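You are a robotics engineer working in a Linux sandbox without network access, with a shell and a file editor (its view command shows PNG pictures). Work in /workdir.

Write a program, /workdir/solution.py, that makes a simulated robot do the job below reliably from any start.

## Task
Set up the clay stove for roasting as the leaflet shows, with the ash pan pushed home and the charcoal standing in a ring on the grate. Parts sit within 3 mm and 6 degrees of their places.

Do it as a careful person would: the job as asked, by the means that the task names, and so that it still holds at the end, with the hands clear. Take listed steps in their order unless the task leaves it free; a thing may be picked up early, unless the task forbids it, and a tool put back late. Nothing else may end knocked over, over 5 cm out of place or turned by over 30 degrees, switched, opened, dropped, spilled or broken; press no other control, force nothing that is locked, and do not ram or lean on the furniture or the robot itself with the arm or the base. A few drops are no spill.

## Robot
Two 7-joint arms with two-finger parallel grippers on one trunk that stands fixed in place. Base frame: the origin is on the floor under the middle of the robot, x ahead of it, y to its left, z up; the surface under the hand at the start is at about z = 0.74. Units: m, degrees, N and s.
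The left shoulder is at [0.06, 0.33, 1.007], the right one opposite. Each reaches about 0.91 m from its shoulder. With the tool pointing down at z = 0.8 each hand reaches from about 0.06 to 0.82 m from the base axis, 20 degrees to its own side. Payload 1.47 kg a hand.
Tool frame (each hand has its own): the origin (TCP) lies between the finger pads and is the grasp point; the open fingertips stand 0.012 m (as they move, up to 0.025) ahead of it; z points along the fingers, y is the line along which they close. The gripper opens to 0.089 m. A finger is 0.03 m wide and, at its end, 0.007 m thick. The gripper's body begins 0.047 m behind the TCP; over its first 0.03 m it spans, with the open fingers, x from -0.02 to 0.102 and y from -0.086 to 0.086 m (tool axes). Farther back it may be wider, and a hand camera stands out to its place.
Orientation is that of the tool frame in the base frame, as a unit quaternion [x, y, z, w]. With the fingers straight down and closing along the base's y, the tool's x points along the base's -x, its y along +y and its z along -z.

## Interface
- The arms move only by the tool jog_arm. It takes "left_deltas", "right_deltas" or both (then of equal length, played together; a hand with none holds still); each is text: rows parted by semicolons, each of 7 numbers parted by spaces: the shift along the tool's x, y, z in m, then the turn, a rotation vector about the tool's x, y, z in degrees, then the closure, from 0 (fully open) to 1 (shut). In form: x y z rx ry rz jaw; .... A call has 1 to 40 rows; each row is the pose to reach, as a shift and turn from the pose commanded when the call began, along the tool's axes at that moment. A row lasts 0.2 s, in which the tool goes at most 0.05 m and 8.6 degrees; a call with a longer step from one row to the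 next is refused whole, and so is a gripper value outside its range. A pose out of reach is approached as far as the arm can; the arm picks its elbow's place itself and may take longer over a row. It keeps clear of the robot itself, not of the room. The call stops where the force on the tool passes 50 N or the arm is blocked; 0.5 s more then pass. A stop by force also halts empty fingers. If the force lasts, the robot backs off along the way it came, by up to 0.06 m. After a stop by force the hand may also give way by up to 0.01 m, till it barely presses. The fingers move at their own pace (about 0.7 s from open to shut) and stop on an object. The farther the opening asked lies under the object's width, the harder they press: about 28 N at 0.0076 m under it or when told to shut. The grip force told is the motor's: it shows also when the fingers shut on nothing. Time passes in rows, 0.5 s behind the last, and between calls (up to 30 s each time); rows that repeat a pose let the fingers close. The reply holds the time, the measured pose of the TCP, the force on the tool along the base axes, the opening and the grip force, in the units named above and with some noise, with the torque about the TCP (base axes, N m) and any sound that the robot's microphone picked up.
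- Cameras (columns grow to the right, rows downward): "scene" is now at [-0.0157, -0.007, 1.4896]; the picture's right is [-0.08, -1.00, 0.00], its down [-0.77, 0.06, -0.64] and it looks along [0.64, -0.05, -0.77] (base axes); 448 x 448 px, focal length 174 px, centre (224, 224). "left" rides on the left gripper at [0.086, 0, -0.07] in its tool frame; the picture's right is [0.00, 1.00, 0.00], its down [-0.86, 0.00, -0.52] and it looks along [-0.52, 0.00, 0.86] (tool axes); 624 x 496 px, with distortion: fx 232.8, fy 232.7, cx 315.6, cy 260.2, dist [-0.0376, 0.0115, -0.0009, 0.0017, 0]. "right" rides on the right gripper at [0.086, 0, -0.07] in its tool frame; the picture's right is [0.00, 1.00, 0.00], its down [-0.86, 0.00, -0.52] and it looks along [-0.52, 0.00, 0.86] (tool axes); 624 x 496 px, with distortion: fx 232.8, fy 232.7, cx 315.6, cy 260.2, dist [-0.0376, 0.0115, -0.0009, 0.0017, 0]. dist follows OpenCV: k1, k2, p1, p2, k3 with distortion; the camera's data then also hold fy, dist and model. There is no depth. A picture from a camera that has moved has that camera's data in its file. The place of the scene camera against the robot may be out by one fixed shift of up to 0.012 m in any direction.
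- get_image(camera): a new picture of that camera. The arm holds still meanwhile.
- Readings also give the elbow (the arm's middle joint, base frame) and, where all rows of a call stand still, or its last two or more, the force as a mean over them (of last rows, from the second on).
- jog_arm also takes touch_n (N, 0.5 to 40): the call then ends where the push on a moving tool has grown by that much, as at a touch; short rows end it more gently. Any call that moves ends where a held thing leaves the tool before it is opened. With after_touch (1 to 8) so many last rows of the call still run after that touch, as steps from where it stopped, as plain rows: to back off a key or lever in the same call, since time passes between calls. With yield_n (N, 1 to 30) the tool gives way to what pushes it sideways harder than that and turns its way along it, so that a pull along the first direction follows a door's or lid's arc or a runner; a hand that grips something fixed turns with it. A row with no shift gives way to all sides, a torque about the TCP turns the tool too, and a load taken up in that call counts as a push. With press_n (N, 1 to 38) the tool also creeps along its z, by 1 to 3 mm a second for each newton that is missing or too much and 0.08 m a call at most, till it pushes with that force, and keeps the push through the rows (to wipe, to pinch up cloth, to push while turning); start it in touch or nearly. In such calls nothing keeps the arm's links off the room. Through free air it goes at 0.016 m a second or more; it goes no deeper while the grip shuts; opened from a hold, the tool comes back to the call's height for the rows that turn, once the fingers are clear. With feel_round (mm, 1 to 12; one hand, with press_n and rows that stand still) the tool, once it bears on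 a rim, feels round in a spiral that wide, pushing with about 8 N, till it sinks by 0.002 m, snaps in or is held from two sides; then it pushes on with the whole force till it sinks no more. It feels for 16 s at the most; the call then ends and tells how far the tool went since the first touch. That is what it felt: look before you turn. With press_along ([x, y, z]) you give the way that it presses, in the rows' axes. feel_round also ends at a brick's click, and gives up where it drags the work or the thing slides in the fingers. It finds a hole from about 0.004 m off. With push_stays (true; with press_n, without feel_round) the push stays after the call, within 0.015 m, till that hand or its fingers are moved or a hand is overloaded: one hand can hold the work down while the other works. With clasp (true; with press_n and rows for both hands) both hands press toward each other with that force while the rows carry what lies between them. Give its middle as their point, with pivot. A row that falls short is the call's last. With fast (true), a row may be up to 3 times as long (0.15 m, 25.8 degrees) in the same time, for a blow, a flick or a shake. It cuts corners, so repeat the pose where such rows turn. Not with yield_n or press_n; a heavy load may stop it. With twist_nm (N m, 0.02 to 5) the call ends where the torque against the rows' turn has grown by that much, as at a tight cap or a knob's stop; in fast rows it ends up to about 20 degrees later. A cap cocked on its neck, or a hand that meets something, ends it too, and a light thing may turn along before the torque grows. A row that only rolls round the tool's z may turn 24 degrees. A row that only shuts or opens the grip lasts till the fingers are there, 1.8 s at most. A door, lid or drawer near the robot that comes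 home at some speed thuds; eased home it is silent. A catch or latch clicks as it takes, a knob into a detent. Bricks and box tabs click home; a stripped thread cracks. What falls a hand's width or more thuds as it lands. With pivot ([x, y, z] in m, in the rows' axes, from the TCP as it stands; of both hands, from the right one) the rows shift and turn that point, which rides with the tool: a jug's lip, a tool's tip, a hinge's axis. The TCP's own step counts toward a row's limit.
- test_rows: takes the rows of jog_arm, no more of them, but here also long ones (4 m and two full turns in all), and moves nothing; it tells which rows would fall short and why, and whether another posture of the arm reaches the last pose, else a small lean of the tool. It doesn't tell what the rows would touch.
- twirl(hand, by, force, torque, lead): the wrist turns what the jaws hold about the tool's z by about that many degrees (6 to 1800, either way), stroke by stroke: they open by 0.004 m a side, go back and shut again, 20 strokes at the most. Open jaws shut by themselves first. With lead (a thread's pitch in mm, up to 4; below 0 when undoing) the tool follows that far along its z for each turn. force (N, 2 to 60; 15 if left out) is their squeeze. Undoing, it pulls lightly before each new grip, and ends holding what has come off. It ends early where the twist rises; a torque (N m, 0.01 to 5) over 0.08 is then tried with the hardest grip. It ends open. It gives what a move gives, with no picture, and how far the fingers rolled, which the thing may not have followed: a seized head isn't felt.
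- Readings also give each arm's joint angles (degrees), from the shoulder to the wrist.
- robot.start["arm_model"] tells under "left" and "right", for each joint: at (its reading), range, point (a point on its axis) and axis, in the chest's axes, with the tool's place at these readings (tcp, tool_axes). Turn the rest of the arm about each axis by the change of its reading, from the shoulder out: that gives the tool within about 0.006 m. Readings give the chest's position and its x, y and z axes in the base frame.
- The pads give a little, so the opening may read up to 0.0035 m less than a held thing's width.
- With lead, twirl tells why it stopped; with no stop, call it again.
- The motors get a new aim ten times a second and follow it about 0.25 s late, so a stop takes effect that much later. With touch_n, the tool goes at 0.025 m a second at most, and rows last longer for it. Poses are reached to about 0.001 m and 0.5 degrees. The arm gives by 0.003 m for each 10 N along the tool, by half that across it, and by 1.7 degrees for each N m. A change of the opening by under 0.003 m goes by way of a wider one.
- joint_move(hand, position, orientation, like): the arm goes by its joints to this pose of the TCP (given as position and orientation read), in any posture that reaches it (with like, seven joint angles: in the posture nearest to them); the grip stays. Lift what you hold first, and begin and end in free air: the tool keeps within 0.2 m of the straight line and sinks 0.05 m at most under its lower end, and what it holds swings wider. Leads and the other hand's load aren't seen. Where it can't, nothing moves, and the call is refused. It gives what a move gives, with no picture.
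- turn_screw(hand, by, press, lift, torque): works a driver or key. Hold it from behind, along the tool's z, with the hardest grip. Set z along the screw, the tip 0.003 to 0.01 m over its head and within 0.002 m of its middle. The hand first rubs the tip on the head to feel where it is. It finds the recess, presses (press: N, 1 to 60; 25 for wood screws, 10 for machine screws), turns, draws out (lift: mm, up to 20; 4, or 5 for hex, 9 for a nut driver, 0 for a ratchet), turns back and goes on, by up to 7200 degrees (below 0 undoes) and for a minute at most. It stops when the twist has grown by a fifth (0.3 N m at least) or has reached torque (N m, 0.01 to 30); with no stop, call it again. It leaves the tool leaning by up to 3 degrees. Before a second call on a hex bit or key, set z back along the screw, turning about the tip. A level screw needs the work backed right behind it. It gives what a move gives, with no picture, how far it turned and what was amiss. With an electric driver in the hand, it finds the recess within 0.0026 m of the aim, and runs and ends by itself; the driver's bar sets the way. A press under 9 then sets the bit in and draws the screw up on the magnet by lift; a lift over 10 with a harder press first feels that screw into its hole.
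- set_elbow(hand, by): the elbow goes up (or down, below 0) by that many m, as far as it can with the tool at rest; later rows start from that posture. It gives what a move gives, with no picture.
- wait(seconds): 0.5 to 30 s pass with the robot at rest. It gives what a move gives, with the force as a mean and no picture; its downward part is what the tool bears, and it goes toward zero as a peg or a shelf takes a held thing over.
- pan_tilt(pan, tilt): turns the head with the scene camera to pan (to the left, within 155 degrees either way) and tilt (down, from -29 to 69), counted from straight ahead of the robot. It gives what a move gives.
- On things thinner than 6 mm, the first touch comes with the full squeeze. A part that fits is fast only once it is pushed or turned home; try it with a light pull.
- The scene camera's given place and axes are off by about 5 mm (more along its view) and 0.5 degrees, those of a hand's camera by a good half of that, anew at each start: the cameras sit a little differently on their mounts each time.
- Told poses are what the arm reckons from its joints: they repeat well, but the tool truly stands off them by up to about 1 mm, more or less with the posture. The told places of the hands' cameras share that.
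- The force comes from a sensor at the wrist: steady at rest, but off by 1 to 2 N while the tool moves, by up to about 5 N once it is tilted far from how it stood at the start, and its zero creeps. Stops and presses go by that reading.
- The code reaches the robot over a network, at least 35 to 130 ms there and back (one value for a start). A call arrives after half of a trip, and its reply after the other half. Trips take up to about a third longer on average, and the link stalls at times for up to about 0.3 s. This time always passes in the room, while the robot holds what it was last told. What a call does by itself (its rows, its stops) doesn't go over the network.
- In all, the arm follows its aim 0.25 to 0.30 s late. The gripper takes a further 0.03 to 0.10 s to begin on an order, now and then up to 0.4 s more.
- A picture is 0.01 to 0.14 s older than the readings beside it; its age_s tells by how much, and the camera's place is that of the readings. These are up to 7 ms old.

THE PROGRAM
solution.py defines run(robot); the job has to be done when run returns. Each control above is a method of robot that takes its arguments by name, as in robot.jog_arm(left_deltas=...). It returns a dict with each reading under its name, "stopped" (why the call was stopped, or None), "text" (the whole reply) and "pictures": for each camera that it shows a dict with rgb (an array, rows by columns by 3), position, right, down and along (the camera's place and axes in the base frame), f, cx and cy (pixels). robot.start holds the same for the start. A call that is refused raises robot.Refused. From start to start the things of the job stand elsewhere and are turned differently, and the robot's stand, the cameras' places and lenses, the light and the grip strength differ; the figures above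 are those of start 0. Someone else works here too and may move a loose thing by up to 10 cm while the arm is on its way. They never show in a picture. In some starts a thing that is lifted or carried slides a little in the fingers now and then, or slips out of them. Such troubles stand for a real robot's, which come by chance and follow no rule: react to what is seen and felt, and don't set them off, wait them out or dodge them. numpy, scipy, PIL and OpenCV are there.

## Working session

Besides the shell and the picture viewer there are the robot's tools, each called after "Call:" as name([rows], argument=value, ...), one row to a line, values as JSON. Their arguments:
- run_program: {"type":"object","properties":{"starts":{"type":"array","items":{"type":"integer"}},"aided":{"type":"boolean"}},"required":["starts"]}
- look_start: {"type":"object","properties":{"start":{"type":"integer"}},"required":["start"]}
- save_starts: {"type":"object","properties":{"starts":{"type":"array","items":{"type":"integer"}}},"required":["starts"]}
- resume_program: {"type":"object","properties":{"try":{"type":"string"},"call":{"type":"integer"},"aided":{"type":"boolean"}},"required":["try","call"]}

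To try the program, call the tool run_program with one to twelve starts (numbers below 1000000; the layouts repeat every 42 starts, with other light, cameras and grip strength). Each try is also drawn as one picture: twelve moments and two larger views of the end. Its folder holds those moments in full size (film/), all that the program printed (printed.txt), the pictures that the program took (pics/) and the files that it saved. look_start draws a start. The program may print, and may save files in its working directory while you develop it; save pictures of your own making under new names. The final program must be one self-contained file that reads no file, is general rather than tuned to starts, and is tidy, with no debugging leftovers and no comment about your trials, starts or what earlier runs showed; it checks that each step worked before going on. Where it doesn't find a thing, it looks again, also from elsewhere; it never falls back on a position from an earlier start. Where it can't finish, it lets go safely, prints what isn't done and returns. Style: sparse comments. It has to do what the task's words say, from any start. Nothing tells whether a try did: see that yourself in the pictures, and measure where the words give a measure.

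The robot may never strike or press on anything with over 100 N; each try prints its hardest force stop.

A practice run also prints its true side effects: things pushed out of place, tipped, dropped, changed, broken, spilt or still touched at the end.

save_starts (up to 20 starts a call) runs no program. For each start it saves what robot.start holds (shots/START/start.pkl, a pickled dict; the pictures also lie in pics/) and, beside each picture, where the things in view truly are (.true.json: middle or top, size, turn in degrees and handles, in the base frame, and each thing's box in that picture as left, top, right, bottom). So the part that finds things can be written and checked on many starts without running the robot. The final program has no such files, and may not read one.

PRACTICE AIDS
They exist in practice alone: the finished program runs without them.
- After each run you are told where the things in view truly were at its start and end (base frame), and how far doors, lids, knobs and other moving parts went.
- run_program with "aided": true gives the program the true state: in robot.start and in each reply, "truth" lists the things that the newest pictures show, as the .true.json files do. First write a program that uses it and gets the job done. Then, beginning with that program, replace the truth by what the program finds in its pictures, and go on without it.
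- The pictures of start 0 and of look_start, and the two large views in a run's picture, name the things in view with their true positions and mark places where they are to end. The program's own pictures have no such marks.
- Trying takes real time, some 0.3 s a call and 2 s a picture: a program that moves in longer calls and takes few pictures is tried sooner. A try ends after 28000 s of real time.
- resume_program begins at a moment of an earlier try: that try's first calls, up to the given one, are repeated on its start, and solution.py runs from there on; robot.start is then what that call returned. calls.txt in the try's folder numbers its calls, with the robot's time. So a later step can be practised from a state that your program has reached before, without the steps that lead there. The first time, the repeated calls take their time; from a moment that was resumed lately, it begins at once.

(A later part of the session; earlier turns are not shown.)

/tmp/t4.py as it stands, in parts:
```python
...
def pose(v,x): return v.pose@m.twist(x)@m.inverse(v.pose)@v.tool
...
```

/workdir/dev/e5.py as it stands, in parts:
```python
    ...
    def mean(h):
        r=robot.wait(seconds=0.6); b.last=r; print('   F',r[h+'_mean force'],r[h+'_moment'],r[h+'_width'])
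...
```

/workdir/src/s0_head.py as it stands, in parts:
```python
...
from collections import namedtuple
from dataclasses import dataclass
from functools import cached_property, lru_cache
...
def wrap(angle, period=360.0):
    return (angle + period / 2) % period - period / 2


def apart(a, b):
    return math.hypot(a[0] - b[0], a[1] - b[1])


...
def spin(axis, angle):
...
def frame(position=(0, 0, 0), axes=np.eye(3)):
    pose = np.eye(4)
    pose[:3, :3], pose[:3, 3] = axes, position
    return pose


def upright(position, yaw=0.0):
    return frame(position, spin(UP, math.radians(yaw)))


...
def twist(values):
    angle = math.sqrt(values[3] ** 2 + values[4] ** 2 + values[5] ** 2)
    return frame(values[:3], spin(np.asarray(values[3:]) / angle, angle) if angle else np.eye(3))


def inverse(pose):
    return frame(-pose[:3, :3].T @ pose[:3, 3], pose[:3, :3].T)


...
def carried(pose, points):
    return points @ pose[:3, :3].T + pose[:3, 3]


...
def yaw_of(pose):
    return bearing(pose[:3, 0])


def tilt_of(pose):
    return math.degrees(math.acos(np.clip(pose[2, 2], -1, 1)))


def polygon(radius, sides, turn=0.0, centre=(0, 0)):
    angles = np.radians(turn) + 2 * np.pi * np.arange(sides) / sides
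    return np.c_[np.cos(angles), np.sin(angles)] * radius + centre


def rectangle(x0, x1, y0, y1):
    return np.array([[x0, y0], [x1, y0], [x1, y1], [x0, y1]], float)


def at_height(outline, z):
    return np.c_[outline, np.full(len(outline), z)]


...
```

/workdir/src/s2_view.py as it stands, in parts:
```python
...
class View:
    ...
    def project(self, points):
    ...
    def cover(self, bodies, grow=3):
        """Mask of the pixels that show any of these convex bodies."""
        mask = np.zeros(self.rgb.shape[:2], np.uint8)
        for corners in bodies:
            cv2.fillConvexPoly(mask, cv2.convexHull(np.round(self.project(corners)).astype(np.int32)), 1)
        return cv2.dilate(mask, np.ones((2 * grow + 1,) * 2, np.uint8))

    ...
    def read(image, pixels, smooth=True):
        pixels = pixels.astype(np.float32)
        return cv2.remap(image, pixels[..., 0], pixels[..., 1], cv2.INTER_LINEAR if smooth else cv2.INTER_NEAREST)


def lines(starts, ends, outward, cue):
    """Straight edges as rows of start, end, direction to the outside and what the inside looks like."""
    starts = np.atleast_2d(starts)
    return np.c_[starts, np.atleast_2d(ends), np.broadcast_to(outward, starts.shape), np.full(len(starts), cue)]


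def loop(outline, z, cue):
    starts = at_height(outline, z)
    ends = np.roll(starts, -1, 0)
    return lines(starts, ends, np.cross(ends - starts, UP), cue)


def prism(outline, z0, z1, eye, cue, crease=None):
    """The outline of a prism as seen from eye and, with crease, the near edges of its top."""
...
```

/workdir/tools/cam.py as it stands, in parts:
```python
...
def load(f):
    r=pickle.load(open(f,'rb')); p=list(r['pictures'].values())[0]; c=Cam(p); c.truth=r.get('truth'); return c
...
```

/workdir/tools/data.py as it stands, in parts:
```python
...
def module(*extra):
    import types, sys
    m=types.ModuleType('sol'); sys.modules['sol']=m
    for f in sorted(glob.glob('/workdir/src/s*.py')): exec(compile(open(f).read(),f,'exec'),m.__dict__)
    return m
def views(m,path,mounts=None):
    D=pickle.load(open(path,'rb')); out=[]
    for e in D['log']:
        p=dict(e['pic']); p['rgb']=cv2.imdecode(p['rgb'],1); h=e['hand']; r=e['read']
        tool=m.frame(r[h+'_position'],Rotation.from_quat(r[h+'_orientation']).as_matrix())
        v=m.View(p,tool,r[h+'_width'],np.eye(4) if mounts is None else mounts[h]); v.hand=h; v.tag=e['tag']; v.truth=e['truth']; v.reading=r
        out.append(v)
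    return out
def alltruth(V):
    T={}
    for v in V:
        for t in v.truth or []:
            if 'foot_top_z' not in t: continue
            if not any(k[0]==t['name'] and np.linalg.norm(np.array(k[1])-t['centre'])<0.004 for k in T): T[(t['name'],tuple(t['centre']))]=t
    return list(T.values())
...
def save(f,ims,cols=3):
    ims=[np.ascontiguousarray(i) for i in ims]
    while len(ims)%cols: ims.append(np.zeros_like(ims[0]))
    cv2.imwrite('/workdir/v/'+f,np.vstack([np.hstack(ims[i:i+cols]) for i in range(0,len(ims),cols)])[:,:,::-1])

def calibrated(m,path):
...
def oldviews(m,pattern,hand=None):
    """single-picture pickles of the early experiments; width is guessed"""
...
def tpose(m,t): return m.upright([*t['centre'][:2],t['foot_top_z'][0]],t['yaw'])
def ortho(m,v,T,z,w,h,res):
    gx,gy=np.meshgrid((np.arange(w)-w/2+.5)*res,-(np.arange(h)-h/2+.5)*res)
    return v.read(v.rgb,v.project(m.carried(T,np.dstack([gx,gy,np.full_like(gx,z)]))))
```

```bash
cd /workdir && cat > src/s3_things.py <<'E'


# ---------------------------------------------------------------- the things

@dataclass(frozen=True, eq=False)
class Kind:
    """A sort of thing, in a frame at the middle of its foot.

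    period is the turn after which it looks the same, solids are its convex parts, and bulks are upright
    obstacles around it: rows of two ends on top, a radius and, for a ring wall, the ring's radius.
    """
    name: str
    period: float
    edges: Callable
    solids: list
    bulks: list


@dataclass(eq=False)
class Thing:
    kind: Kind
    pose: np.ndarray

    @property
    def place(self):
        return self.pose[:3, 3]

    @property
    def yaw(self):
        return yaw_of(self.pose)

    @property
    def lying(self):
        return tilt_of(self.pose) > 50

    def solids(self):
        return [carried(self.pose, solid) for solid in self.kind.solids]

    def middle(self):
        return self.solids()[0].mean(0)

    def bulks(self):
        rows = np.array(self.kind.bulks, float)
        a, b = carried(self.pose, rows[:, :3]), carried(self.pose, rows[:, 3:6])
        top = np.maximum(a[:, 2], b[:, 2]) + (rows[:, 6] + rows[:, 7]) * math.sin(math.radians(tilt_of(self.pose)))
        return np.c_[a[:, :2], b[:, :2], rows[:, 6:], top]


def block(outline, z0, z1):
    return np.vstack([at_height(outline, z0), at_height(outline, z1)])


def post(radius, top, centre=(0, 0), ring=0.0):
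    return (*centre, top, *centre, top, radius, ring)


def bar(start, end, radius, top):
    return (*start, top, *end, top, radius, 0)


PINS = polygon(0.0875, 3, 90)
HEXAGON = polygon(0.0178, 6, 30)
HANDLE = rectangle(-0.0085, 0.0085, -0.0882, -0.0648)
PAN_MOUTH = loop(rectangle(-0.0251, 0.0251, -0.0281, 0.0862), 0.0254, DARK)
GRATE_HOLES = np.vstack([loop(polygon(0.0033, 8, 0, hole), 0.0128, DARK)
                         for hole in np.vstack([polygon(0.024, 6), polygon(0.0468, 12)])])
GRILL_RING = np.vstack([loop(polygon(0.0981, 48), 0.0026, EITHER), loop(polygon(0.079, 48), 0.002, EITHER)])
TRAY_OUTLINE = rectangle(-0.128, 0.128, -0.168, 0.168)
BOARD = np.array([[-0.208, -0.075, 0.002], [0.208, -0.075, 0.002], [0.208, 0.075, 0.265], [-0.208, 0.075, 0.265]])


def stove_edges(eye, pins=PINS):
    return np.vstack([loop(polygon(0.0776, 60), 0.1498, DARK), prism(polygon(0.0984, 60), 0.1325, 0.148, eye, CLAY)] +
                     [prism(polygon(0.0037, 8, 0, pin), 0.150, 0.159, eye, PLAIN) for pin in pins])


def pan_edges(eye):
    return np.vstack([PAN_MOUTH, prism(HANDLE, 0.004, 0.0236, eye, CLAY)])


def grate_edges(eye):
    return np.vstack([prism(polygon(0.0636, 48), 0.004, 0.013, eye, CLAY), GRATE_HOLES])


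def briquette_edges(eye):
    return prism(HEXAGON, 0, 0.0547, eye, DARK)


def rest_edges(eye):
    return prism(polygon(0.0118, 20), 0, 0.0233, eye, CLAY)


def grill_edges(eye):
    rows = [GRILL_RING]
    for y in np.arange(-4, 5) * 0.017:
        x = math.sqrt(0.074 ** 2 - y ** 2)
        rows += [lines((-x, y + side * 0.0018, 0.003), (x, y + side * 0.0018, 0.003), (0, side, 0), EITHER) for side in (1, -1)]
    return np.vstack(rows)


def tray_edges(eye):
    return loop(TRAY_OUTLINE, 0.0134, DARK)


def leaflet_edges(eye):
    ends = np.roll(BOARD, -1, 0)
    return lines(BOARD, ends, (BOARD + ends) / 2 - BOARD.mean(0), EITHER)


STOVE = Kind('stove', 360, stove_edges,
             [np.vstack([at_height(polygon(0.075, 24), 0), block(polygon(0.0995, 24), 0.13, 0.15)])],
             [post(0.011, 0.150, ring=0.088), post(0.077, 0.075)] + [post(0.004, 0.162, pin) for pin in PINS])
PAN = Kind('ash pan', 360, pan_edges, [block(rectangle(-0.028, 0.028, -0.031, 0.089), 0, 0.026), block(HANDLE, 0.004, 0.024)],
           [bar((x, -0.022), (x, 0.08), 0.0105, 0.026) for x in (-0.018, 0, 0.018)] + [bar((0, -0.082), (0, -0.03), 0.01, 0.024)])
GRATE = Kind('grate', 60, grate_edges, [block(polygon(0.064, 24), 0, 0.013), block(polygon(0.009, 8), 0.013, 0.034)],
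             [post(0.064, 0.013), post(0.009, 0.034)])
BRIQUETTE = Kind('briquette', 60, briquette_edges, [block(HEXAGON, 0, 0.055)], [(0, 0, 0, 0, 0, 0.055, 0.0175, 0)])
REST = Kind('pot rest', 15, rest_edges, [block(polygon(0.0123, 12), 0, 0.024)], [(0, 0, 0, 0, 0, 0.024, 0.0125, 0)])
GRILL = Kind('grill', 180, grill_edges, [block(polygon(0.098, 24), 0, 0.004), block(rectangle(-0.016, 0.016, -0.004, 0.004), 0, 0.028)],
             [post(0.098, 0.004), bar((-0.013, 0), (0.013, 0), 0.005, 0.028)])
TRAY = Kind('tray', 180, tray_edges, [block(TRAY_OUTLINE, 0, 0.014)],
            [bar(a, b, 0.005, 0.014) for a, b in zip(0.975 * TRAY_OUTLINE, 0.975 * np.roll(TRAY_OUTLINE, 1, 0))] +
            [bar((x, -0.125), (x, 0.125), 0.042, 0.005) for x in (-0.08, -0.027, 0.027, 0.08)])
LEAFLET = Kind('leaflet', 360, leaflet_edges, [np.vstack([BOARD, at_height(BOARD[2:, :2], 0)])],
               [bar((-0.21, y), (0.21, y), 0.015, 0.265 * (y + 0.09) / 0.15) for y in np.arange(-0.07, 0.075, 0.02)])


def nudged(pose, values):
    """The pose after a twist along the base's axes, about its own origin."""
    return frame(pose[:3, 3] + values[:3], twist(values)[:3, :3] @ pose[:3, :3])


def refit(thing, views, leeway, reaches, screens=(), edges=None):
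    """The thing where these pictures show it, and how well it fits; screens are things that hide parts of them."""
    masks = [view.free & (1 - view.cover([solid for screen in screens for solid in screen.solids()])) for view in views]
    values, share = fit(views, edges or thing.kind.edges, lambda x, view: nudged(thing.pose, x), leeway, reaches, masks)
    return Thing(thing.kind, nudged(thing.pose, values)), share
E
cat > src/s4_survey.py <<'E'


# ---------------------------------------------------------------- finding the things

class Survey:
    """What several pictures agree on, laid out on a grid over the table."""

    STEP = 0.003
    GRID = np.stack(np.meshgrid(np.arange(0.1, 1.1, STEP), np.arange(-0.9, 0.9, STEP), indexing='ij'), -1)

    def __init__(self, views):
        self.views, self.screens, self.fields = views, [], {}

    def hide(self, thing):
        self.screens.append(thing)
        self.fields.clear()

    def mask(self, view):
        return view.free & (1 - view.cover([solid for screen in self.screens for solid in screen.solids()]))

    def gather(self, z, reading):
        """The mean, over the pictures that see it, of a reading for each grid point at height z."""
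        points = np.dstack([self.GRID, np.full(self.GRID.shape[:2], z)]).astype(np.float32)
        total, weights = 0, 0.3
        for view in self.views:
            pixels = view.project(points)
            seen = cv2.erode(view.read(self.mask(view), pixels, False), np.ones((3, 3), np.uint8))
            weight = seen * np.minimum(1, 0.4 ** 3 / (np.sum((points - view.eye) ** 2, -1) + 1e-6) ** 1.5)
            total, weights = total + weight * reading(view, pixels), weights + weight
        return total / weights

    def clay(self, z):
        def reading(view, pixels):
            colours = view.read(view.colours, pixels)
            return np.clip((colours[..., 1] / (colours[..., 0] + 15) - 0.2) / 0.25, 0, 1)
        return self.gather(z, reading).astype(np.float32)

    def soot(self, z):
        def reading(view, pixels):
            light = cv2.GaussianBlur(view.colours[..., 0], (0, 0), 1.5)
            around = cv2.morphologyEx(light, cv2.MORPH_CLOSE, np.ones((51, 51), np.uint8))
            return view.read(np.clip((0.75 - light / (around + 5)) / 0.3, 0, 1), pixels)
        return self.gather(z, reading).astype(np.float32)

    def field(self, z):
        """Edges at height z, as complex numbers of twice their normal's angle."""
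        def reading(view, pixels):
            light = view.read(np.log(cv2.GaussianBlur(view.colours[..., 0], (0, 0), 0.8) + 10), pixels)
            slope = cv2.Sobel(light, -1, 0, 1) + 1j * cv2.Sobel(light, -1, 1, 0)
            return slope ** 2 / (np.abs(slope) ** 2 + 0.1)
        if z not in self.fields:
            self.fields[z] = ndimage.gaussian_filter(self.gather(z, reading), 0.8).astype(np.complex64)
        return self.fields[z]

    def cell(self, places):
        index = np.round((np.asarray(places)[..., :2] - self.GRID[0, 0]) / self.STEP).astype(int)
        return index[..., 0] * self.GRID.shape[1] + index[..., 1]

    def support(self, edges, z, places, yaws):
        """How well level edges at height z are borne out, for each yaw and place."""
        lengths = np.linalg.norm(edges[:, 3:5] - edges[:, :2], axis=1)
        marks = np.linspace(0, lengths.sum(), 61)[1:] - lengths.sum() / 120
        which = np.searchsorted(np.cumsum(lengths), marks)
        along = (edges[which, 3:5] - edges[which, :2]) @ (1, 1j) / lengths[which]
        points = edges[which, 3:5] @ (1, 1j) - along * (np.cumsum(lengths)[which] - marks)
        field, cells, scores = self.field(z).ravel(), self.cell(places), []
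        for turn in np.exp(1j * np.radians(yaws)):
            steps = self.cell(self.GRID[0, 0] + np.c_[(points * turn).real, (points * turn).imag])
            scores.append((field.take(cells[:, None] + steps, mode='clip') @ -np.conj(along * turn) ** 2).real / len(steps))
        return np.array(scores)

    def spots(self, layer, inner, outer, count):
        """Where a layer is high between the radii of inner and low between those of outer."""
        reach = np.arange(-round(outer[1] / self.STEP), round(outer[1] / self.STEP) + 1) * self.STEP
        radius = np.hypot(*np.meshgrid(reach, reach))
        plus, minus = ((radius >= low) & (radius <= high) for low, high in (inner, outer))
        score = cv2.filter2D(layer, -1, plus / plus.sum() - minus / minus.sum())
        peaks = (score == ndimage.maximum_filter(score, 2 * round(inner[1] / self.STEP) + 3)) & (score > 0.15)
        return self.GRID[peaks][np.argsort(-score[peaks])[:count]]

    def nearest(self, place, count=4):
        """The pictures that show a place best."""
        around = place + at_height(polygon(0.02, 6), 0)
        merits = [view.read(self.mask(view), view.project(around)[None], False).mean() / np.linalg.norm(view.eye - place)
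                  for view in self.views]
        return [self.views[k] for k in np.argsort(merits)[::-1][:count] if merits[k] > 0]
E
sed -i 's/^from dataclasses import dataclass/from collections.abc import Callable\nfrom dataclasses import dataclass/' src/s0_head.py
cat > /tmp/prep.py <<'E'
import sys; sys.path.insert(0,'/workdir/tools')
from data import *
m=module(); out={}
for f in sorted(glob.glob('/workdir/runs/010*/log.pkl')):
    V=calibrated(m,f); out[f]={v.hand:m.inverse(v.told)@v.pose for v in V}
pickle.dump(out,open('/workdir/dev/mounts.pkl','wb'))
E
python /tmp/prep.py
cat >> tools/data.py <<'E'
def quick(m,k,tags=('start','V1','V2','V3','S0','V4','park')):
    f=f'/workdir/runs/010_start{k}/log.pkl'
    V=views(m,f,pickle.load(open('/workdir/dev/mounts.pkl','rb'))[f]); T=alltruth(V)
    return [v for v in V if v.tag in tags],T
STARTS=(44,46,47,50,55,57,60,66,68,75,80,83)
E
cat > /tmp/t2.py <<'E'
import sys; sys.path.insert(0,'/workdir/tools')
from data import *
import time
m=module()
V,T=quick(m,int(sys.argv[1]),('start','V1','V2','V3','V4'))
S=m.Survey(V); t=time.time()
a=S.clay(.89); print(time.time()-t)
st=[t for t in T if t['name']=='clay stove'][0]; f1=S.field(.87)
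S.hide(m.Thing(m.STOVE,tpose(m,st)))
b=S.clay(.755); c=S.soot(.765); d=S.field(.75); e=S.field(.768)
g=lambda x:np.dstack([np.clip(x*255,0,255).astype(np.uint8)[::-1,::-1]]*3)
h=lambda z:cv2.cvtColor(np.dstack([(np.angle(z)%(2*np.pi))*90/np.pi,np.full(z.shape,255),np.clip(abs(z)*400,0,255)]).astype(np.uint8),cv2.COLOR_HSV2RGB)[::-1,::-1]
save('a.png',[g(a),g(b),g(c),h(d),h(e),h(f1)],2)
E
python /tmp/t2.py 46
```

```text
0.5910334587097168
```

View /workdir/v/a.png

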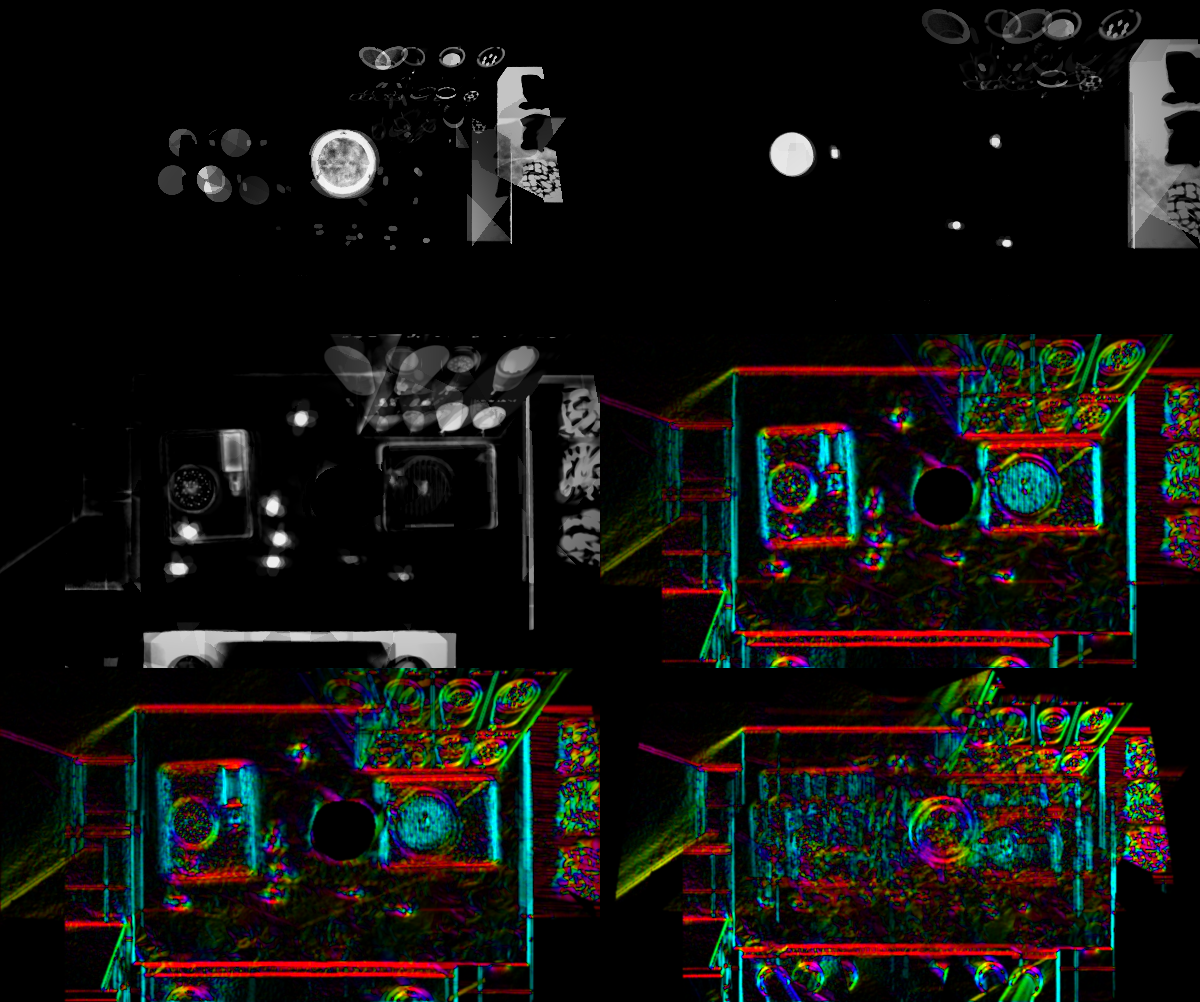

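```bash
cd /workdir && cat >> src/s4_survey.py <<'E'

    def peaks(self, edges, z, yaws, count, gap):
        """The best places and yaws anywhere for level edges, at least gap apart."""
        places = self.GRID[::2, ::2].reshape(-1, 2)
        scores = self.support(edges, z, places, yaws)
        best, found = scores.max(0), []
        for _ in range(count):
            k = best.argmax()
            found.append((places[k], yaws[scores[:, k].argmax()]))
            best[np.linalg.norm(places - places[k], axis=1) < gap] = -1
        return found

    def settle(self, kind, poses, leeway, reaches, **options):
        """The best fit among some guesses, with its share."""
        fits = [(Thing(kind, pose), 0.0) for pose in poses[:1]]
        for pose in poses:
            thing = Thing(kind, pose)
            views = self.nearest(thing.middle(), 4 if kind in (BRIQUETTE, REST) else 6)
            if views:
                fits.append(refit(thing, views, leeway, reaches, self.screens, **options))
        return max(fits, key=lambda fitted: fitted[1], default=(None, 0.0))

    def stove(self):
        """The stove, its yaw known but for thirds of a turn."""
        guesses = [upright((*place, TABLE)) for place in self.spots(self.clay(TABLE + 0.15), (0.08, 0.097), (0.105, 0.125), 3)]
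        stove, share = self.settle(STOVE, guesses, (0.01, 0.01, 0, 0, 0, 0), (10, 5, 3), edges=lambda eye: stove_edges(eye, []))
        if share < 0.4:
            return None
        angles = np.arange(360.0)
        track = stove.place + at_height(polygon(0.0875, 360), 0.152)
        total, weights = 0, 0.1
        for view in self.nearest(stove.place + 0.15 * UP, 6):
            pixels = view.project(track)[None]
            colours, seen = view.read(view.colours, pixels)[0], view.read(view.free, pixels, False)[0]
            red = colours[:, 1] / (colours[:, 0] + 15)
            dip = ndimage.median_filter(red, 21, mode='wrap') - red
            total, weights = total + dip * seen, weights + seen
        yaw = angles[ndimage.gaussian_filter1d((total / weights).reshape(3, 120).sum(0), 1.5, mode='wrap').argmax()] - 90
        return self.settle(STOVE, [upright(stove.place, yaw)], (0.003, 0.003, 0, 0, 0, 0.03), (3, 2))[0]

    def leaflet(self):
        left, right = BOARD[0], BOARD[1]
        foot = lines([left, left, right], [right, left + (0, 0.07, 0), right + (0, 0.07, 0)], UP, EITHER)
        guesses = [upright((*place, TABLE), yaw) for place, yaw in self.peaks(foot, TABLE + 0.003, np.arange(-130, -49, 2.5), 20, 0.025)]
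        leaflet, share = self.settle(LEAFLET, guesses, (0.02, 0.02, 0, 0, 0, 0.03), (14, 7, 3))
        return leaflet, share

    def trays(self):
        guesses = self.peaks(tray_edges(None), TRAY_RIM - 0.002, np.arange(0, 180, 3), 2, 0.24)
        return [self.settle(TRAY, [upright((*place, TABLE), yaw)], (0.005, 0.005, 0, 0, 0, 0.03), (5, 3)) for place, yaw in guesses]
E
cat > /tmp/t3.py <<'E'
import sys; sys.path.insert(0,'/workdir/tools')
from data import *
import time
m=module(); np.set_printoptions(precision=1,suppress=True)
def err(th,T,name,per):
    t=min([t for t in T if name in t['name']],key=lambda t:m.apart(t['centre'],th.middle()))
    c=np.array(t['centre'][:2]); p=th.place[:2]
    if name=='leaflet': p=th.place[:2]
    return f"{(p-c)*1000} {m.wrap(th.yaw-t['yaw'],per):.1f}"
for k in STARTS:
    V,T=quick(m,k,('start','V1','V2','V3','V4')); t=time.time()
    S=m.Survey(V); st=S.stove(); S.hide(st); t1=time.time()
    L,ls=S.leaflet(); S.hide(L); t2=time.time(); tr=S.trays()
    print(k,'S',err(st,T,'stove',120),'L',err(L,T,'leaflet',360),round(ls,2),'T',[(err(a,T,'tray',180),round(s,2)) for a,s in tr],np.diff([t,t1,t2,time.time()]),flush=True)
E
python /tmp/t3.py
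```

```text
44 S [-0.4  0.1] 0.1 L [-19.3   4.4] 0.3 0.76 T [('[-0.  -0.2] -0.2', 0.48), ('[-1.6  0. ] 0.0', 0.59)] [0.9 2.7 2.8]
46 S [-0.2 -0.8] -0.3 L [-23.6   2.7] -0.6 0.81 T [('[-0.2  0.9] -0.2', 0.7), ('[-0.1 -1.2] 0.4', 0.5)] [0.7 2.4 2.7]
47 S [0.4 0.7] -0.1 L [-20.5   3.5] 0.6 0.88 T [('[1.3 0.9] -0.0', 0.53), ('[0.9 0.3] 0.3', 0.7)] [0.8 2.6 2.5]
50 S [-0.1 -0.3] -0.2 L [-21.1   2.7] 0.1 0.68 T [('[0.8 0. ] 0.0', 0.71), ('[0.1 0.6] -0.0', 0.65)] [0.7 2.6 2.9]
55 S [-0.4 -0.7] 0.3 L [-19.8   2.2] 0.5 0.97 T [('[-0.2 -1.9] 0.4', 0.63), ('[-1.1  0.1] 0.0', 0.65)] [0.9 2.8 2.7]
57 S [-0.8 -0.6] -0.3 L [-23.7   1.8] 0.5 0.73 T [('[-1.3 -1. ] 0.4', 0.51), ('[-0.5  0.1] 0.1', 0.69)] [0.7 2.6 2.8]
60 S [-0.4 -0.7] 0.3 L [-22.3   2.6] -0.2 0.76 T [('[-0.3 -0.4] -0.4', 0.65), ('[-1.1  0.3] 0.3', 0.67)] [0.7 2.6 3.1]
66 S [-0.7 -0.4] 0.6 L [-21.4   3.9] 0.5 0.9 T [('[0.  0.9] 0.4', 0.56), ('[-0.  -0.3] -0.0', 0.54)] [0.8 2.5 3. ]
68 S [-0.5  0.2] -0.2 L [-22.5   4.7] -0.1 0.69 T [('[-0.7  4.1] -0.5', 0.38), ('[0.2 1.9] -0.0', 0.59)] [0.8 2.7 2.9]
75 S [-1.1  0.5] 0.5 L [-22.1   2.5] 0.1 0.73 T [('[-0.6  0. ] -0.3', 0.64), ('[-0.3  0. ] 0.2', 0.73)] [0.8 2.7 2.8]
80 S [-1.4  0.7] 0.7 L [-25.    4.8] -0.6 0.75 T [('[-1.   2.6] 0.1', 0.59), ('[-1.6 -0.9] 0.2', 0.75)] [0.8 2.5 2.8]
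83 S [0.2 0.1] -0.6 L [-21.5   2. ] -0.2 0.73 T [('[ 0.2 -0.1] -0.6', 0.61), ('[-0.2 -0.1] -0.2', 0.63)] [0.7 2.5 2.9]
```

```bash
cd /workdir && python - <<'E'
p='/workdir/src/s4_survey.py'; s=open(p).read()
s=s.replace('''        self.views, self.screens, self.fields = views, [], {}
''','''        self.views, self.trays = views, list(trays)
        self.screens, self.fields, self.masks = [], {}, {view: view.free for view in views}
''').replace("def __init__(self, views):","def __init__(self, views, trays=()):")
s=s.replace('''        self.fields.clear()

    def mask(self, view):
        return view.free & (1 - view.cover([solid for screen in self.screens for solid in screen.solids()]))
''','''        self.fields.clear()
        self.masks = {view: mask & (1 - view.cover(thing.solids())) for view, mask in self.masks.items()}
''').replace("self.mask(view)","self.masks[view]")
s=s.replace('''        return leaflet, share

    def trays(self):
        guesses = self.peaks(tray_edges(None), TRAY_RIM - 0.002, np.arange(0, 180, 3), 2, 0.24)
        return [self.settle(TRAY, [upright((*place, TABLE), yaw)], (0.005, 0.005, 0, 0, 0, 0.03), (5, 3)) for place, yaw in guesses]
''','''        return leaflet if share > 0.4 else None

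    def find_trays(self):
        guesses = self.peaks(tray_edges(None), TRAY_RIM - 0.002, np.arange(0, 180, 3), 2, 0.24)
        fits = [self.settle(TRAY, [upright((*place, TABLE), yaw)], (0.005, 0.005, 0, 0, 0, 0.03), (5, 3)) for place, yaw in guesses]
        self.trays = [tray for tray, share in fits if share > 0.2]
        return self.trays

    def standing(self, place, yaw=0.0):
        return upright((*place[:2], floor_at(place, self.trays)), yaw)

    def grate(self):
        guesses = [self.standing(place) for place in self.spots(self.clay(TRAY_RIM + 0.002), (0, 0.06), (0.07, 0.085), 3)]
        grate, share = self.settle(GRATE, guesses, (0.01, 0.01, 0, 0, 0, 0), (8, 4), edges=lambda eye: grate_edges(eye)[:-len(GRATE_HOLES)])
        if share < 0.4:
            return None, 0.0
        return self.settle(GRATE, [self.standing(grate.place, yaw) for yaw in range(0, 60, 6)], SNUG, (2.5, 2))

    def grill(self):
        guesses = self.peaks(grill_edges(None), TRAY_FLOOR + 0.003, np.arange(0, 180, 6), 12, 0.008)
        return self.settle(GRILL, [self.standing(place, yaw) for place, yaw in guesses], LOOSE, (4, 2.5, 2))

    def pan(self):
        handle, yaws = np.r_[HANDLE.mean(0), 0], np.arange(0, 360, 4)
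        guesses = []
        for place in self.spots(self.clay(TRAY_RIM + 0.003), (0, 0.009), (0.021, 0.03), 10):
            scores = self.support(PAN_MOUTH - np.r_[handle, handle, 0, 0, 0, 0], TRAY_FLOOR + 0.023, place[None], yaws)
            yaw = yaws[scores.argmax()]
            guesses.append(self.standing(place - carried(upright((0, 0, 0), yaw), handle)[:2], yaw))
        return self.settle(PAN, guesses, LOOSE, (5, 3, 2))

    def pieces(self, kind):
        """Briquettes or pot rests, standing or lying, with the best fits first."""
        if kind is BRIQUETTE:
            places = self.spots(self.soot(TABLE + 0.024), (0, 0.014), (0.034, 0.045), 16)
        else:
            places = self.spots(self.clay(TABLE + 0.015), (0, 0.009), (0.021, 0.03), 10)
        corner = kind.solids[0].max(0)
        fits = []
        for place in places:
            guesses = [self.standing(place, yaw) for yaw in np.arange(0, kind.period, 20)]
            thing, share = self.settle(kind, guesses, LOOSE, (6, 3, 2))
            if share < 0.85:
                down = frame((-corner[2] / 2, 0, corner[0]), spin((0, 1, 0), math.pi / 2))
                guesses = [self.standing(place, yaw) @ down for yaw in range(0, 180, 30)]
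                other, other_share = self.settle(kind, guesses, LOOSE, (6, 3, 2))
                if other_share > share + 0.05:
                    thing, share = other, other_share
            fits.append((thing, share))
        return sorted(fits, key=lambda fitted: -fitted[1])
''')
s=s.replace('''class Survey:''','''LOOSE = (0.006, 0.006, 0, 0, 0, 0.2)
SNUG = (0.002, 0.002, 0, 0, 0, 0.1)


def floor_at(place, trays):
    inside = any(np.all(np.abs(carried(inverse(tray.pose), np.r_[place[:2], 0])[:2]) < TRAY_OUTLINE[2]) for tray in trays)
    return TRAY_FLOOR if inside else TABLE


class Survey:''')
open(p,'w').write(s)
E
cat > /tmp/t3.py <<'E'
import sys; sys.path.insert(0,'/workdir/tools')
from data import *
import time
m=module(); np.set_printoptions(precision=1,suppress=True)
def err(f,T,name,per):
    th,sh=f
    t=min([t for t in T if name in t['name']],key=lambda t:m.apart(t['centre'],th.middle()))
    c=np.array(t['centre'][:2]); p=th.place[:2]
    if m.apart(c,p)>.03: return f"X{sh:.2f}{'L' if th.lying else ''}"
    return f"({(p-c)[0]*1000:.1f},{(p-c)[1]*1000:.1f},{m.wrap(th.yaw-t['yaw'],per):.0f}){sh:.2f}{'L' if th.lying else ''}"
for k in STARTS[int(sys.argv[1])::2]:
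    V,T=quick(m,k,('start','V1','V2','V3','V4')); t=[time.time()]
    S=m.Survey(V); S.hide(S.stove()); S.hide(S.leaflet()); S.find_trays(); t.append(time.time())
    g=S.grate(); t.append(time.time()); r=S.grill(); t.append(time.time()); p=S.pan(); t.append(time.time()); b=S.pieces(m.BRIQUETTE); t.append(time.time()); q=S.pieces(m.REST); t.append(time.time())
    print(k,'G',err(g,T,'grate',60),'R',err(r,T,'round grill',180),'P',err(p,T,'pan',360),np.diff(t),'\n  B',*[err(x,T,'briq',60) for x in b[:8]],'\n  Q',*[err(x,T,'rest',1) for x in q[:5]],flush=True)
E
export OMP_NUM_THREADS=1; python /tmp/t3.py 0 > /tmp/o0 & python /tmp/t3.py 1 > /tmp/o1; wait; cat /tmp/o0 /tmp/o1
```

```text
44 G (-1.2,-0.5,0)0.84 R (0.4,-0.1,-2)0.68 P (-1.4,0.2,-0)0.78 [7.  0.9 2.6 1.  2.4 1.8] 
  B (-0.7,-0.1,3)1.00 (-1.4,-0.1,0)1.00 (-1.2,-0.1,-1)1.00 (-1.5,0.2,0)0.98 (-1.3,0.0,-0)0.96 (-1.3,0.2,-4)0.75 X0.49L X0.40L 
  Q (1.4,0.4,-0)0.90 (1.7,1.3,0)0.76 (-0.8,0.6,-0)0.74 X0.55L X0.35L
47 G (-0.4,0.1,0)0.87 R (1.0,1.6,0)0.66 P (-0.3,0.9,0)0.95 [6.8 0.7 2.8 1.2 3.  1.6] 
  B (0.5,0.5,-2)0.99 (-0.0,1.0,-4)0.99 (0.1,0.9,0)0.98 (2.1,-0.1,-6)0.86 (0.7,-0.4,0)0.83 (-0.5,0.4,2)0.81 X0.41L X0.41L 
  Q (0.0,-0.2,0)0.87 (-0.0,-1.0,-0)0.79 X0.70L (1.1,-2.1,-0)0.67 X0.48L
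55 G (-1.6,0.9,-0)0.74 R (0.8,0.3,1)0.83 P (0.3,-1.4,0)0.80 [6.5 0.7 2.5 1.1 2.2 1.7] 
  B (-2.2,0.5,-1)1.00 (-0.8,0.3,-1)0.97 (0.5,0.2,-1)0.97 (0.4,-0.1,-4)0.87 (-1.6,1.1,1)0.87 (-2.3,0.5,0)0.71 X0.48L X0.47L 
  Q (0.5,-1.0,0)0.80 (0.7,-1.2,-0)0.80 (-2.1,-0.9,0)0.70 X0.61 X0.37L
60 G (-0.6,0.0,0)0.88 R (-0.5,1.4,-2)0.78 P (-0.3,0.6,0)0.91 [6.6 0.8 2.5 1.2 2.6 1.8] 
  B (-0.7,0.6,-0)0.99 (-0.8,0.0,8)0.96 (-0.1,0.2,-4)0.95 (0.1,0.5,-2)0.93 (-0.2,0.4,-1)0.86 (0.1,1.0,-2)0.81 X0.53L X0.51L 
  Q (0.1,-2.3,0)0.87 (0.1,-0.7,-0)0.72 (-0.7,-0.3,0)0.67 X0.61L X0.40L
68 G (0.0,1.2,0)0.68 R (-2.4,1.2,2)0.69 P (-1.6,1.4,0)0.81 [6.3 0.5 1.9 1.1 3.1 2. ] 
  B (-0.5,1.4,-1)0.95 (-1.0,1.4,-3)0.85 (-0.1,2.1,-2)0.84 (-0.4,-0.1,5)0.77 (-0.4,2.0,-1)0.70 (2.1,2.4,1)0.61 X0.41L X0.38L 
  Q (-2.1,1.5,0)0.66 (-1.9,-0.3,-0)0.65 (-1.2,0.7,-0)0.63 X0.57 X0.39L
80 G (-2.8,-0.6,0)0.93 R (-1.0,2.3,-0)0.80 P (-2.0,-0.3,0)0.85 [5.9 0.6 2.2 1.1 2.2 1.5] 
  B (-1.9,-1.4,0)1.00 (-1.8,-1.5,-1)0.99 (-2.0,-0.4,-2)0.98 (-1.5,1.3,1)0.96 (-1.7,0.6,-2)0.94 (-1.4,-0.5,1)0.94 X0.74L X0.63L 
  Q (-2.0,-0.8,-0)0.91 (-1.8,-0.3,0)0.88 (-1.4,1.0,-0)0.70 X0.57 X0.46L
46 G (-0.7,0.7,-0)0.67 R (-1.7,-0.6,0)0.74 P (-0.3,0.3,-0)0.79 [6.9 0.8 2.4 1.2 2.8 2. ] 
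  B (-0.4,1.5,-0)0.99 (-0.3,0.3,0)0.92 (0.2,0.2,-3)0.88 (0.0,0.9,-0)0.87 (-0.1,0.3,-0)0.85 (-0.5,0.5,1)0.76 X0.52L X0.51L 
  Q (-0.5,-1.6,-0)0.80 (-0.7,-0.2,0)0.71 X0.69L (-0.5,-0.6,-0)0.68 X0.40L
50 G (-0.6,-1.0,-0)0.92 R (0.6,1.1,0)0.91 P (0.6,-0.6,0)0.94 [6.6 0.8 2.6 1.1 2.6 1.7] 
  B (-0.2,-0.4,1)1.00 (0.2,-0.1,3)0.96 (0.2,0.3,-3)0.96 (0.2,-0.7,-2)0.94 (0.0,-0.0,4)0.94 (0.0,0.0,-4)0.92 X0.51L X0.42L 
  Q (-0.4,-1.5,0)0.86 (0.4,-0.6,-0)0.83 (0.6,-0.7,0)0.76 X0.62 X0.47L
57 G (-0.8,-0.9,-0)0.71 R (-1.0,0.2,0)0.82 P (-1.1,-1.3,0)0.74 [7.  0.7 2.7 1.  2.3 1.6] 
  B (-0.7,-0.6,1)1.00 (-1.1,-0.1,-1)0.99 (-1.7,0.2,-3)0.99 (-0.3,0.1,1)0.93 (-0.3,-0.4,-1)0.92 (-1.2,-0.1,0)0.88 X0.52L X0.41L 
  Q (-1.3,-2.1,0)0.75 X0.74L (-1.7,-1.5,-0)0.72 (-0.2,-0.5,0)0.65 X0.36
66 G (0.6,-0.6,0)0.78 R (0.1,0.5,-0)0.75 P (-1.3,-0.8,0)0.77 [6.2 0.8 2.6 1.2 1.9 1.6] 
  B (-0.4,-0.1,-1)1.00 (1.0,-1.3,-0)0.99 (1.5,-0.5,3)0.98 (1.4,-0.6,-1)0.96 (1.0,-0.5,-3)0.93 (1.1,-0.4,-3)0.91 X0.53L X0.37L 
  Q (-1.3,-0.9,-0)0.85 (-1.7,0.4,0)0.83 (-1.3,-0.1,0)0.74 X0.57L X0.51
75 G (-0.8,-0.4,-0)0.85 R (-0.0,1.7,0)0.87 P (-1.3,-0.4,-0)0.93 [6.9 0.5 2.3 1.1 2.6 1.7] 
  B (-1.4,-0.6,-0)1.00 (-0.9,0.0,1)1.00 (-0.7,0.2,-2)1.00 (0.3,0.5,-1)0.99 (-0.4,-0.3,-1)0.98 (-0.8,0.1,-1)0.91 X0.48L X0.47L 
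  Q (-0.7,-0.4,0)0.94 (-0.0,1.3,0)0.70 (0.4,-0.2,-0)0.69 X0.63 X0.47
83 G (0.4,-0.6,-0)0.79 R (0.3,1.0,-0)0.78 P (-0.4,-1.4,0)0.85 [5.6 0.7 2.2 1.1 2.4 1.8] 
  B (-0.3,-0.1,0)0.97 (-0.2,-0.3,4)0.97 (0.1,0.0,0)0.93 (0.3,-0.2,1)0.93 (0.2,-0.3,2)0.87 (0.2,1.1,-6)0.84 X0.50L X0.43L 
  Q (-0.7,-1.2,0)0.84 (-1.3,-0.5,-0)0.74 (-1.8,-1.4,0)0.73 X0.55 X0.41L
```

```bash
cd /workdir && cat > /tmp/t4.py <<'E'
import sys; sys.path.insert(0,'/workdir/tools')
from data import *
m=module(); np.set_printoptions(precision=2,suppress=True)
ims=[]
for k in (46,50,55,60,75):
    V,T=quick(m,k,('start','V1','V2','V3','V4','S0','S1','S2'))
    P=tpose(m,[t for t in T if t['name']=='clay stove'][0])
    V=sorted(V,key=lambda v:m.apart(v.eye,P[:3,3]))[:7]
    for v in V:
        im=(255*(ortho(m,v,P,0.015,200,200,.001)/255.)**.6).astype(np.uint8); e=m.carried(m.inverse(P),v.eye)
        cv2.circle(im,(100,100),60,(0,255,0),1); cv2.putText(im,f"{e[0]*100:.0f},{e[1]*100:.0f},{e[2]*100:.0f}",(3,14),0,.45,(255,255,0),1); ims.append(im)
save('a.png',ims,7)
E
python /tmp/t4.py
```

```text
(no output)
```

View /workdir/v/a.png

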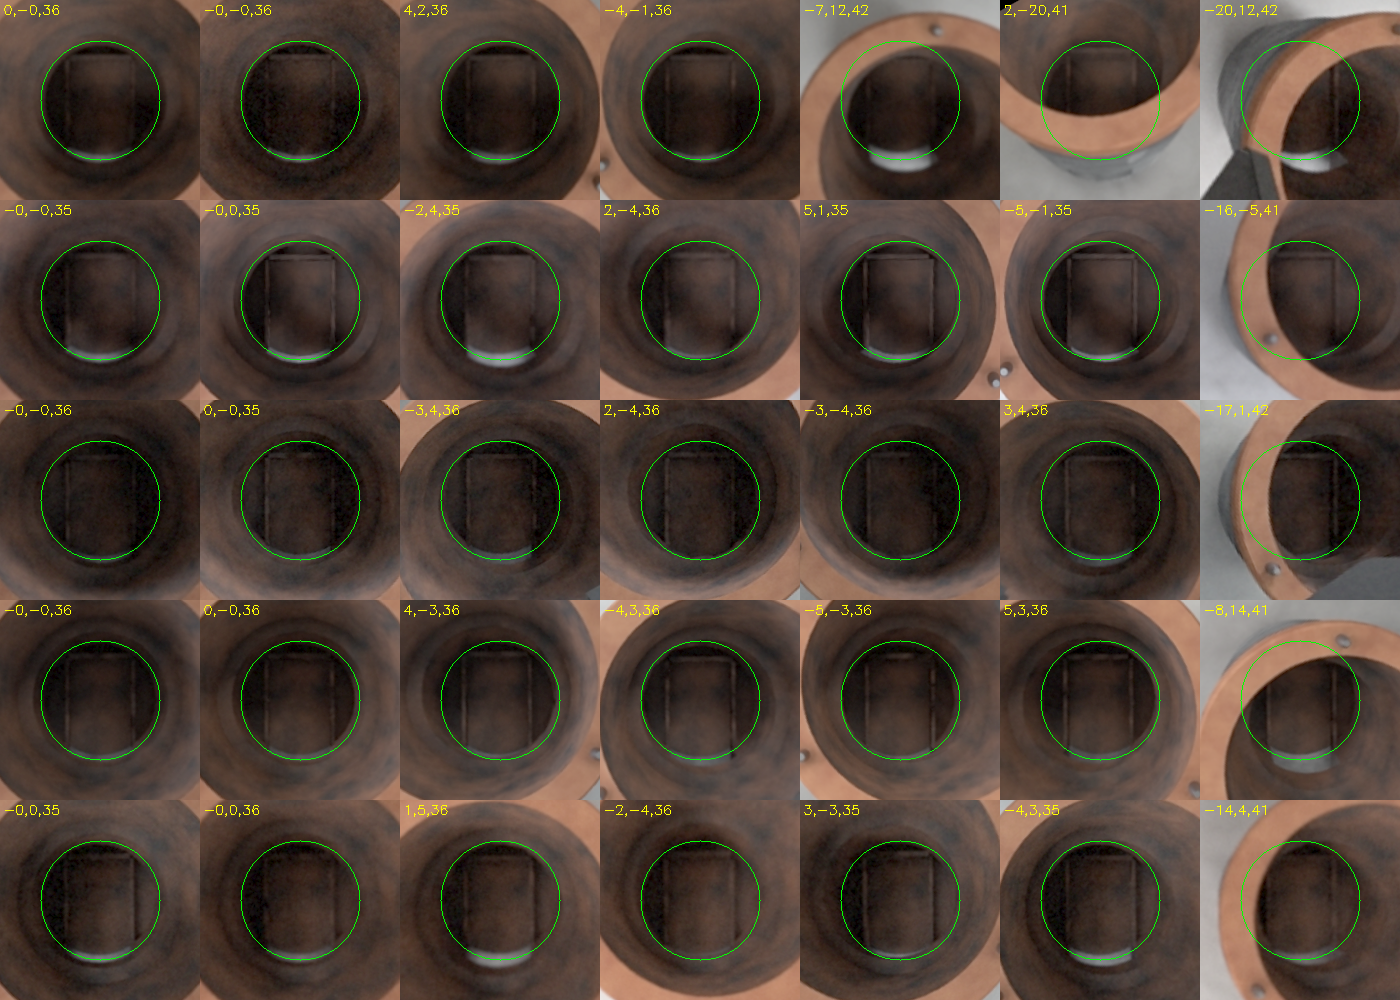

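```bash
cd /workdir && cat > /tmp/t4.py <<'E'
import sys; sys.path.insert(0,'/workdir/tools')
from data import *
from scipy import ndimage
m=module(); np.set_printoptions(precision=2,suppress=True,linewidth=200)
def cues(v,P):
    e=m.carried(m.inverse(P),v.eye)
    def seen(pts):
        top=pts+(e-pts)*((0.15-pts[...,2:])/(e[2]-pts[...,2:])); return np.hypot(top[...,0],top[...,1])<.072
    gx,gy=np.meshgrid(np.arange(-.046,.0461,.001),np.arange(-.032,.0321,.002)); pts=np.dstack([gx,gy,gx*0+.017])
    px=v.project(m.carried(P,pts)); ok=seen(pts)&(v.read(v.free,px,False)>0)
    rail=np.nan
    if ok.mean()>.95:
        pr=np.log(v.read(v.colours,px)[...,0]+8).mean(0); d=np.abs(ndimage.gaussian_filter1d(pr,1.2,order=2)); rail=100*d[(abs(gx[0])>.027)&(abs(gx[0])<.040)].mean()
    a,r=np.meshgrid(np.radians(np.arange(-112,-67,2)),np.arange(.052,.066,.001)); pts=np.dstack([r*np.cos(a),r*np.sin(a),a*0+.015])
    px=v.project(m.carried(P,pts)); ok=seen(pts)&(v.read(v.free,px,False)>0); sill=np.nan
    if ok.mean()>.95 and e[1]>-.01:
        c=v.read(v.colours,px).mean(1); sill=c[:,2].max()
    return rail,sill
for k in STARTS:
    V,T=quick(m,k,('start','V1','V2','V3','V4','S0','S1','S2'))
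    P=tpose(m,[t for t in T if t['name']=='clay stove'][0])
    R=np.array([[cues(v,P@m.upright((0,0,0),a)) for a in(0,120,240)] for v in V])
    s0=[v.tag=='S0' for v in V]
    print(k,'S0 rail',*R[s0][:,:,0],'sill',*R[s0][:,:,1],'all',np.nanmax(R[:,:,1],0))
E
python /tmp/t4.py 2>&1 | grep -v Warn
```

```text
44 S0 rail [3.62 0.33 0.41] [3.37 0.48 0.4 ] sill [42.1   2.98  0.17] [48.49  3.23  0.16] all [70.91  3.23  2.  ]
46 S0 rail [2.2  0.57 0.48] [1.95 0.26 0.33] sill [24.26  1.76  5.66] [24.58  2.19  7.34] all [62.78  2.19  7.34]
47 S0 rail [2.65 0.2  0.26] [2.66 0.23 0.36] sill [22.11  0.55  0.74] [14.62  0.19  0.86] all [22.49  0.55  1.83]
50 S0 rail [2.27 0.35 0.42] [4.2  0.3  0.32] sill [35.02  3.87  1.12] [42.87  6.26  6.77] all [54.99  7.5   6.77]
55 S0 rail [2.84 0.42 0.34] [4.3  0.48 0.26] sill [12.08  0.26  0.25] [17.55  0.06  1.9 ] all [23.37  0.8   2.38]
57 S0 rail [2.68 0.47 0.69] [2.75 0.33 0.32] sill [13.99  1.45  0.38] [18.24  2.3   0.22] all [18.24  2.3   0.69]
60 S0 rail [3.28 0.32 0.45] [3.43 0.23 0.34] sill [19.77  0.45  0.25] [21.36  2.49  0.1 ] all [35.61  4.58  0.75]
66 S0 rail [2.03 0.25 0.34] [2.59 0.23 0.31] sill [50.11  2.23  1.95] [47.24  3.56  1.44] all [126.32   4.3    5.81]
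68 S0 rail [1.74 0.39 0.33] [2.11 0.16 0.2 ] sill [25.03  2.23  3.69] [17.59  1.84  5.54] all [65.26  4.46  5.54]
75 S0 rail [2.18 0.3  0.38] [3.97 0.37 0.46] sill [29.68  4.81  0.15] [39.18  6.55  0.67] all [48.52  6.55  0.67]
80 S0 rail [3.34 0.8  0.55] [2.52 0.32 0.34] sill [20.26  3.03  0.63] [21.83  1.37 -0.09] all [21.83  3.03  0.63]
83 S0 rail [2.72 0.45 0.36] [2.6  0.27 0.45] sill [21.2   2.27  4.16] [26.49  4.13  8.17] all [78.13  4.13  8.17]
```

```bash
cd /workdir && cat > /tmp/t5.py <<'E'
import sys; sys.path.insert(0,'/workdir/tools')
from data import *
m=module()
V=oldviews(m,'/workdir/runs/009_start0/shot_*.pkl')
ims=[]
for i in (0,5,9,11,12,21,25,26,30,31,40,42):
    v=V[i]; im=np.ascontiguousarray((255*(v.rgb/255.)**.75).astype(np.uint8)[::-1,::-1][30:400,90:540]); cv2.putText(im,f"{i} {v.tag} {v.hand}",(3,14),0,.5,(255,255,0),1); ims.append(im)
save('a.png',ims,4)
E
python /tmp/t5.py
```

```text
(no output)
```

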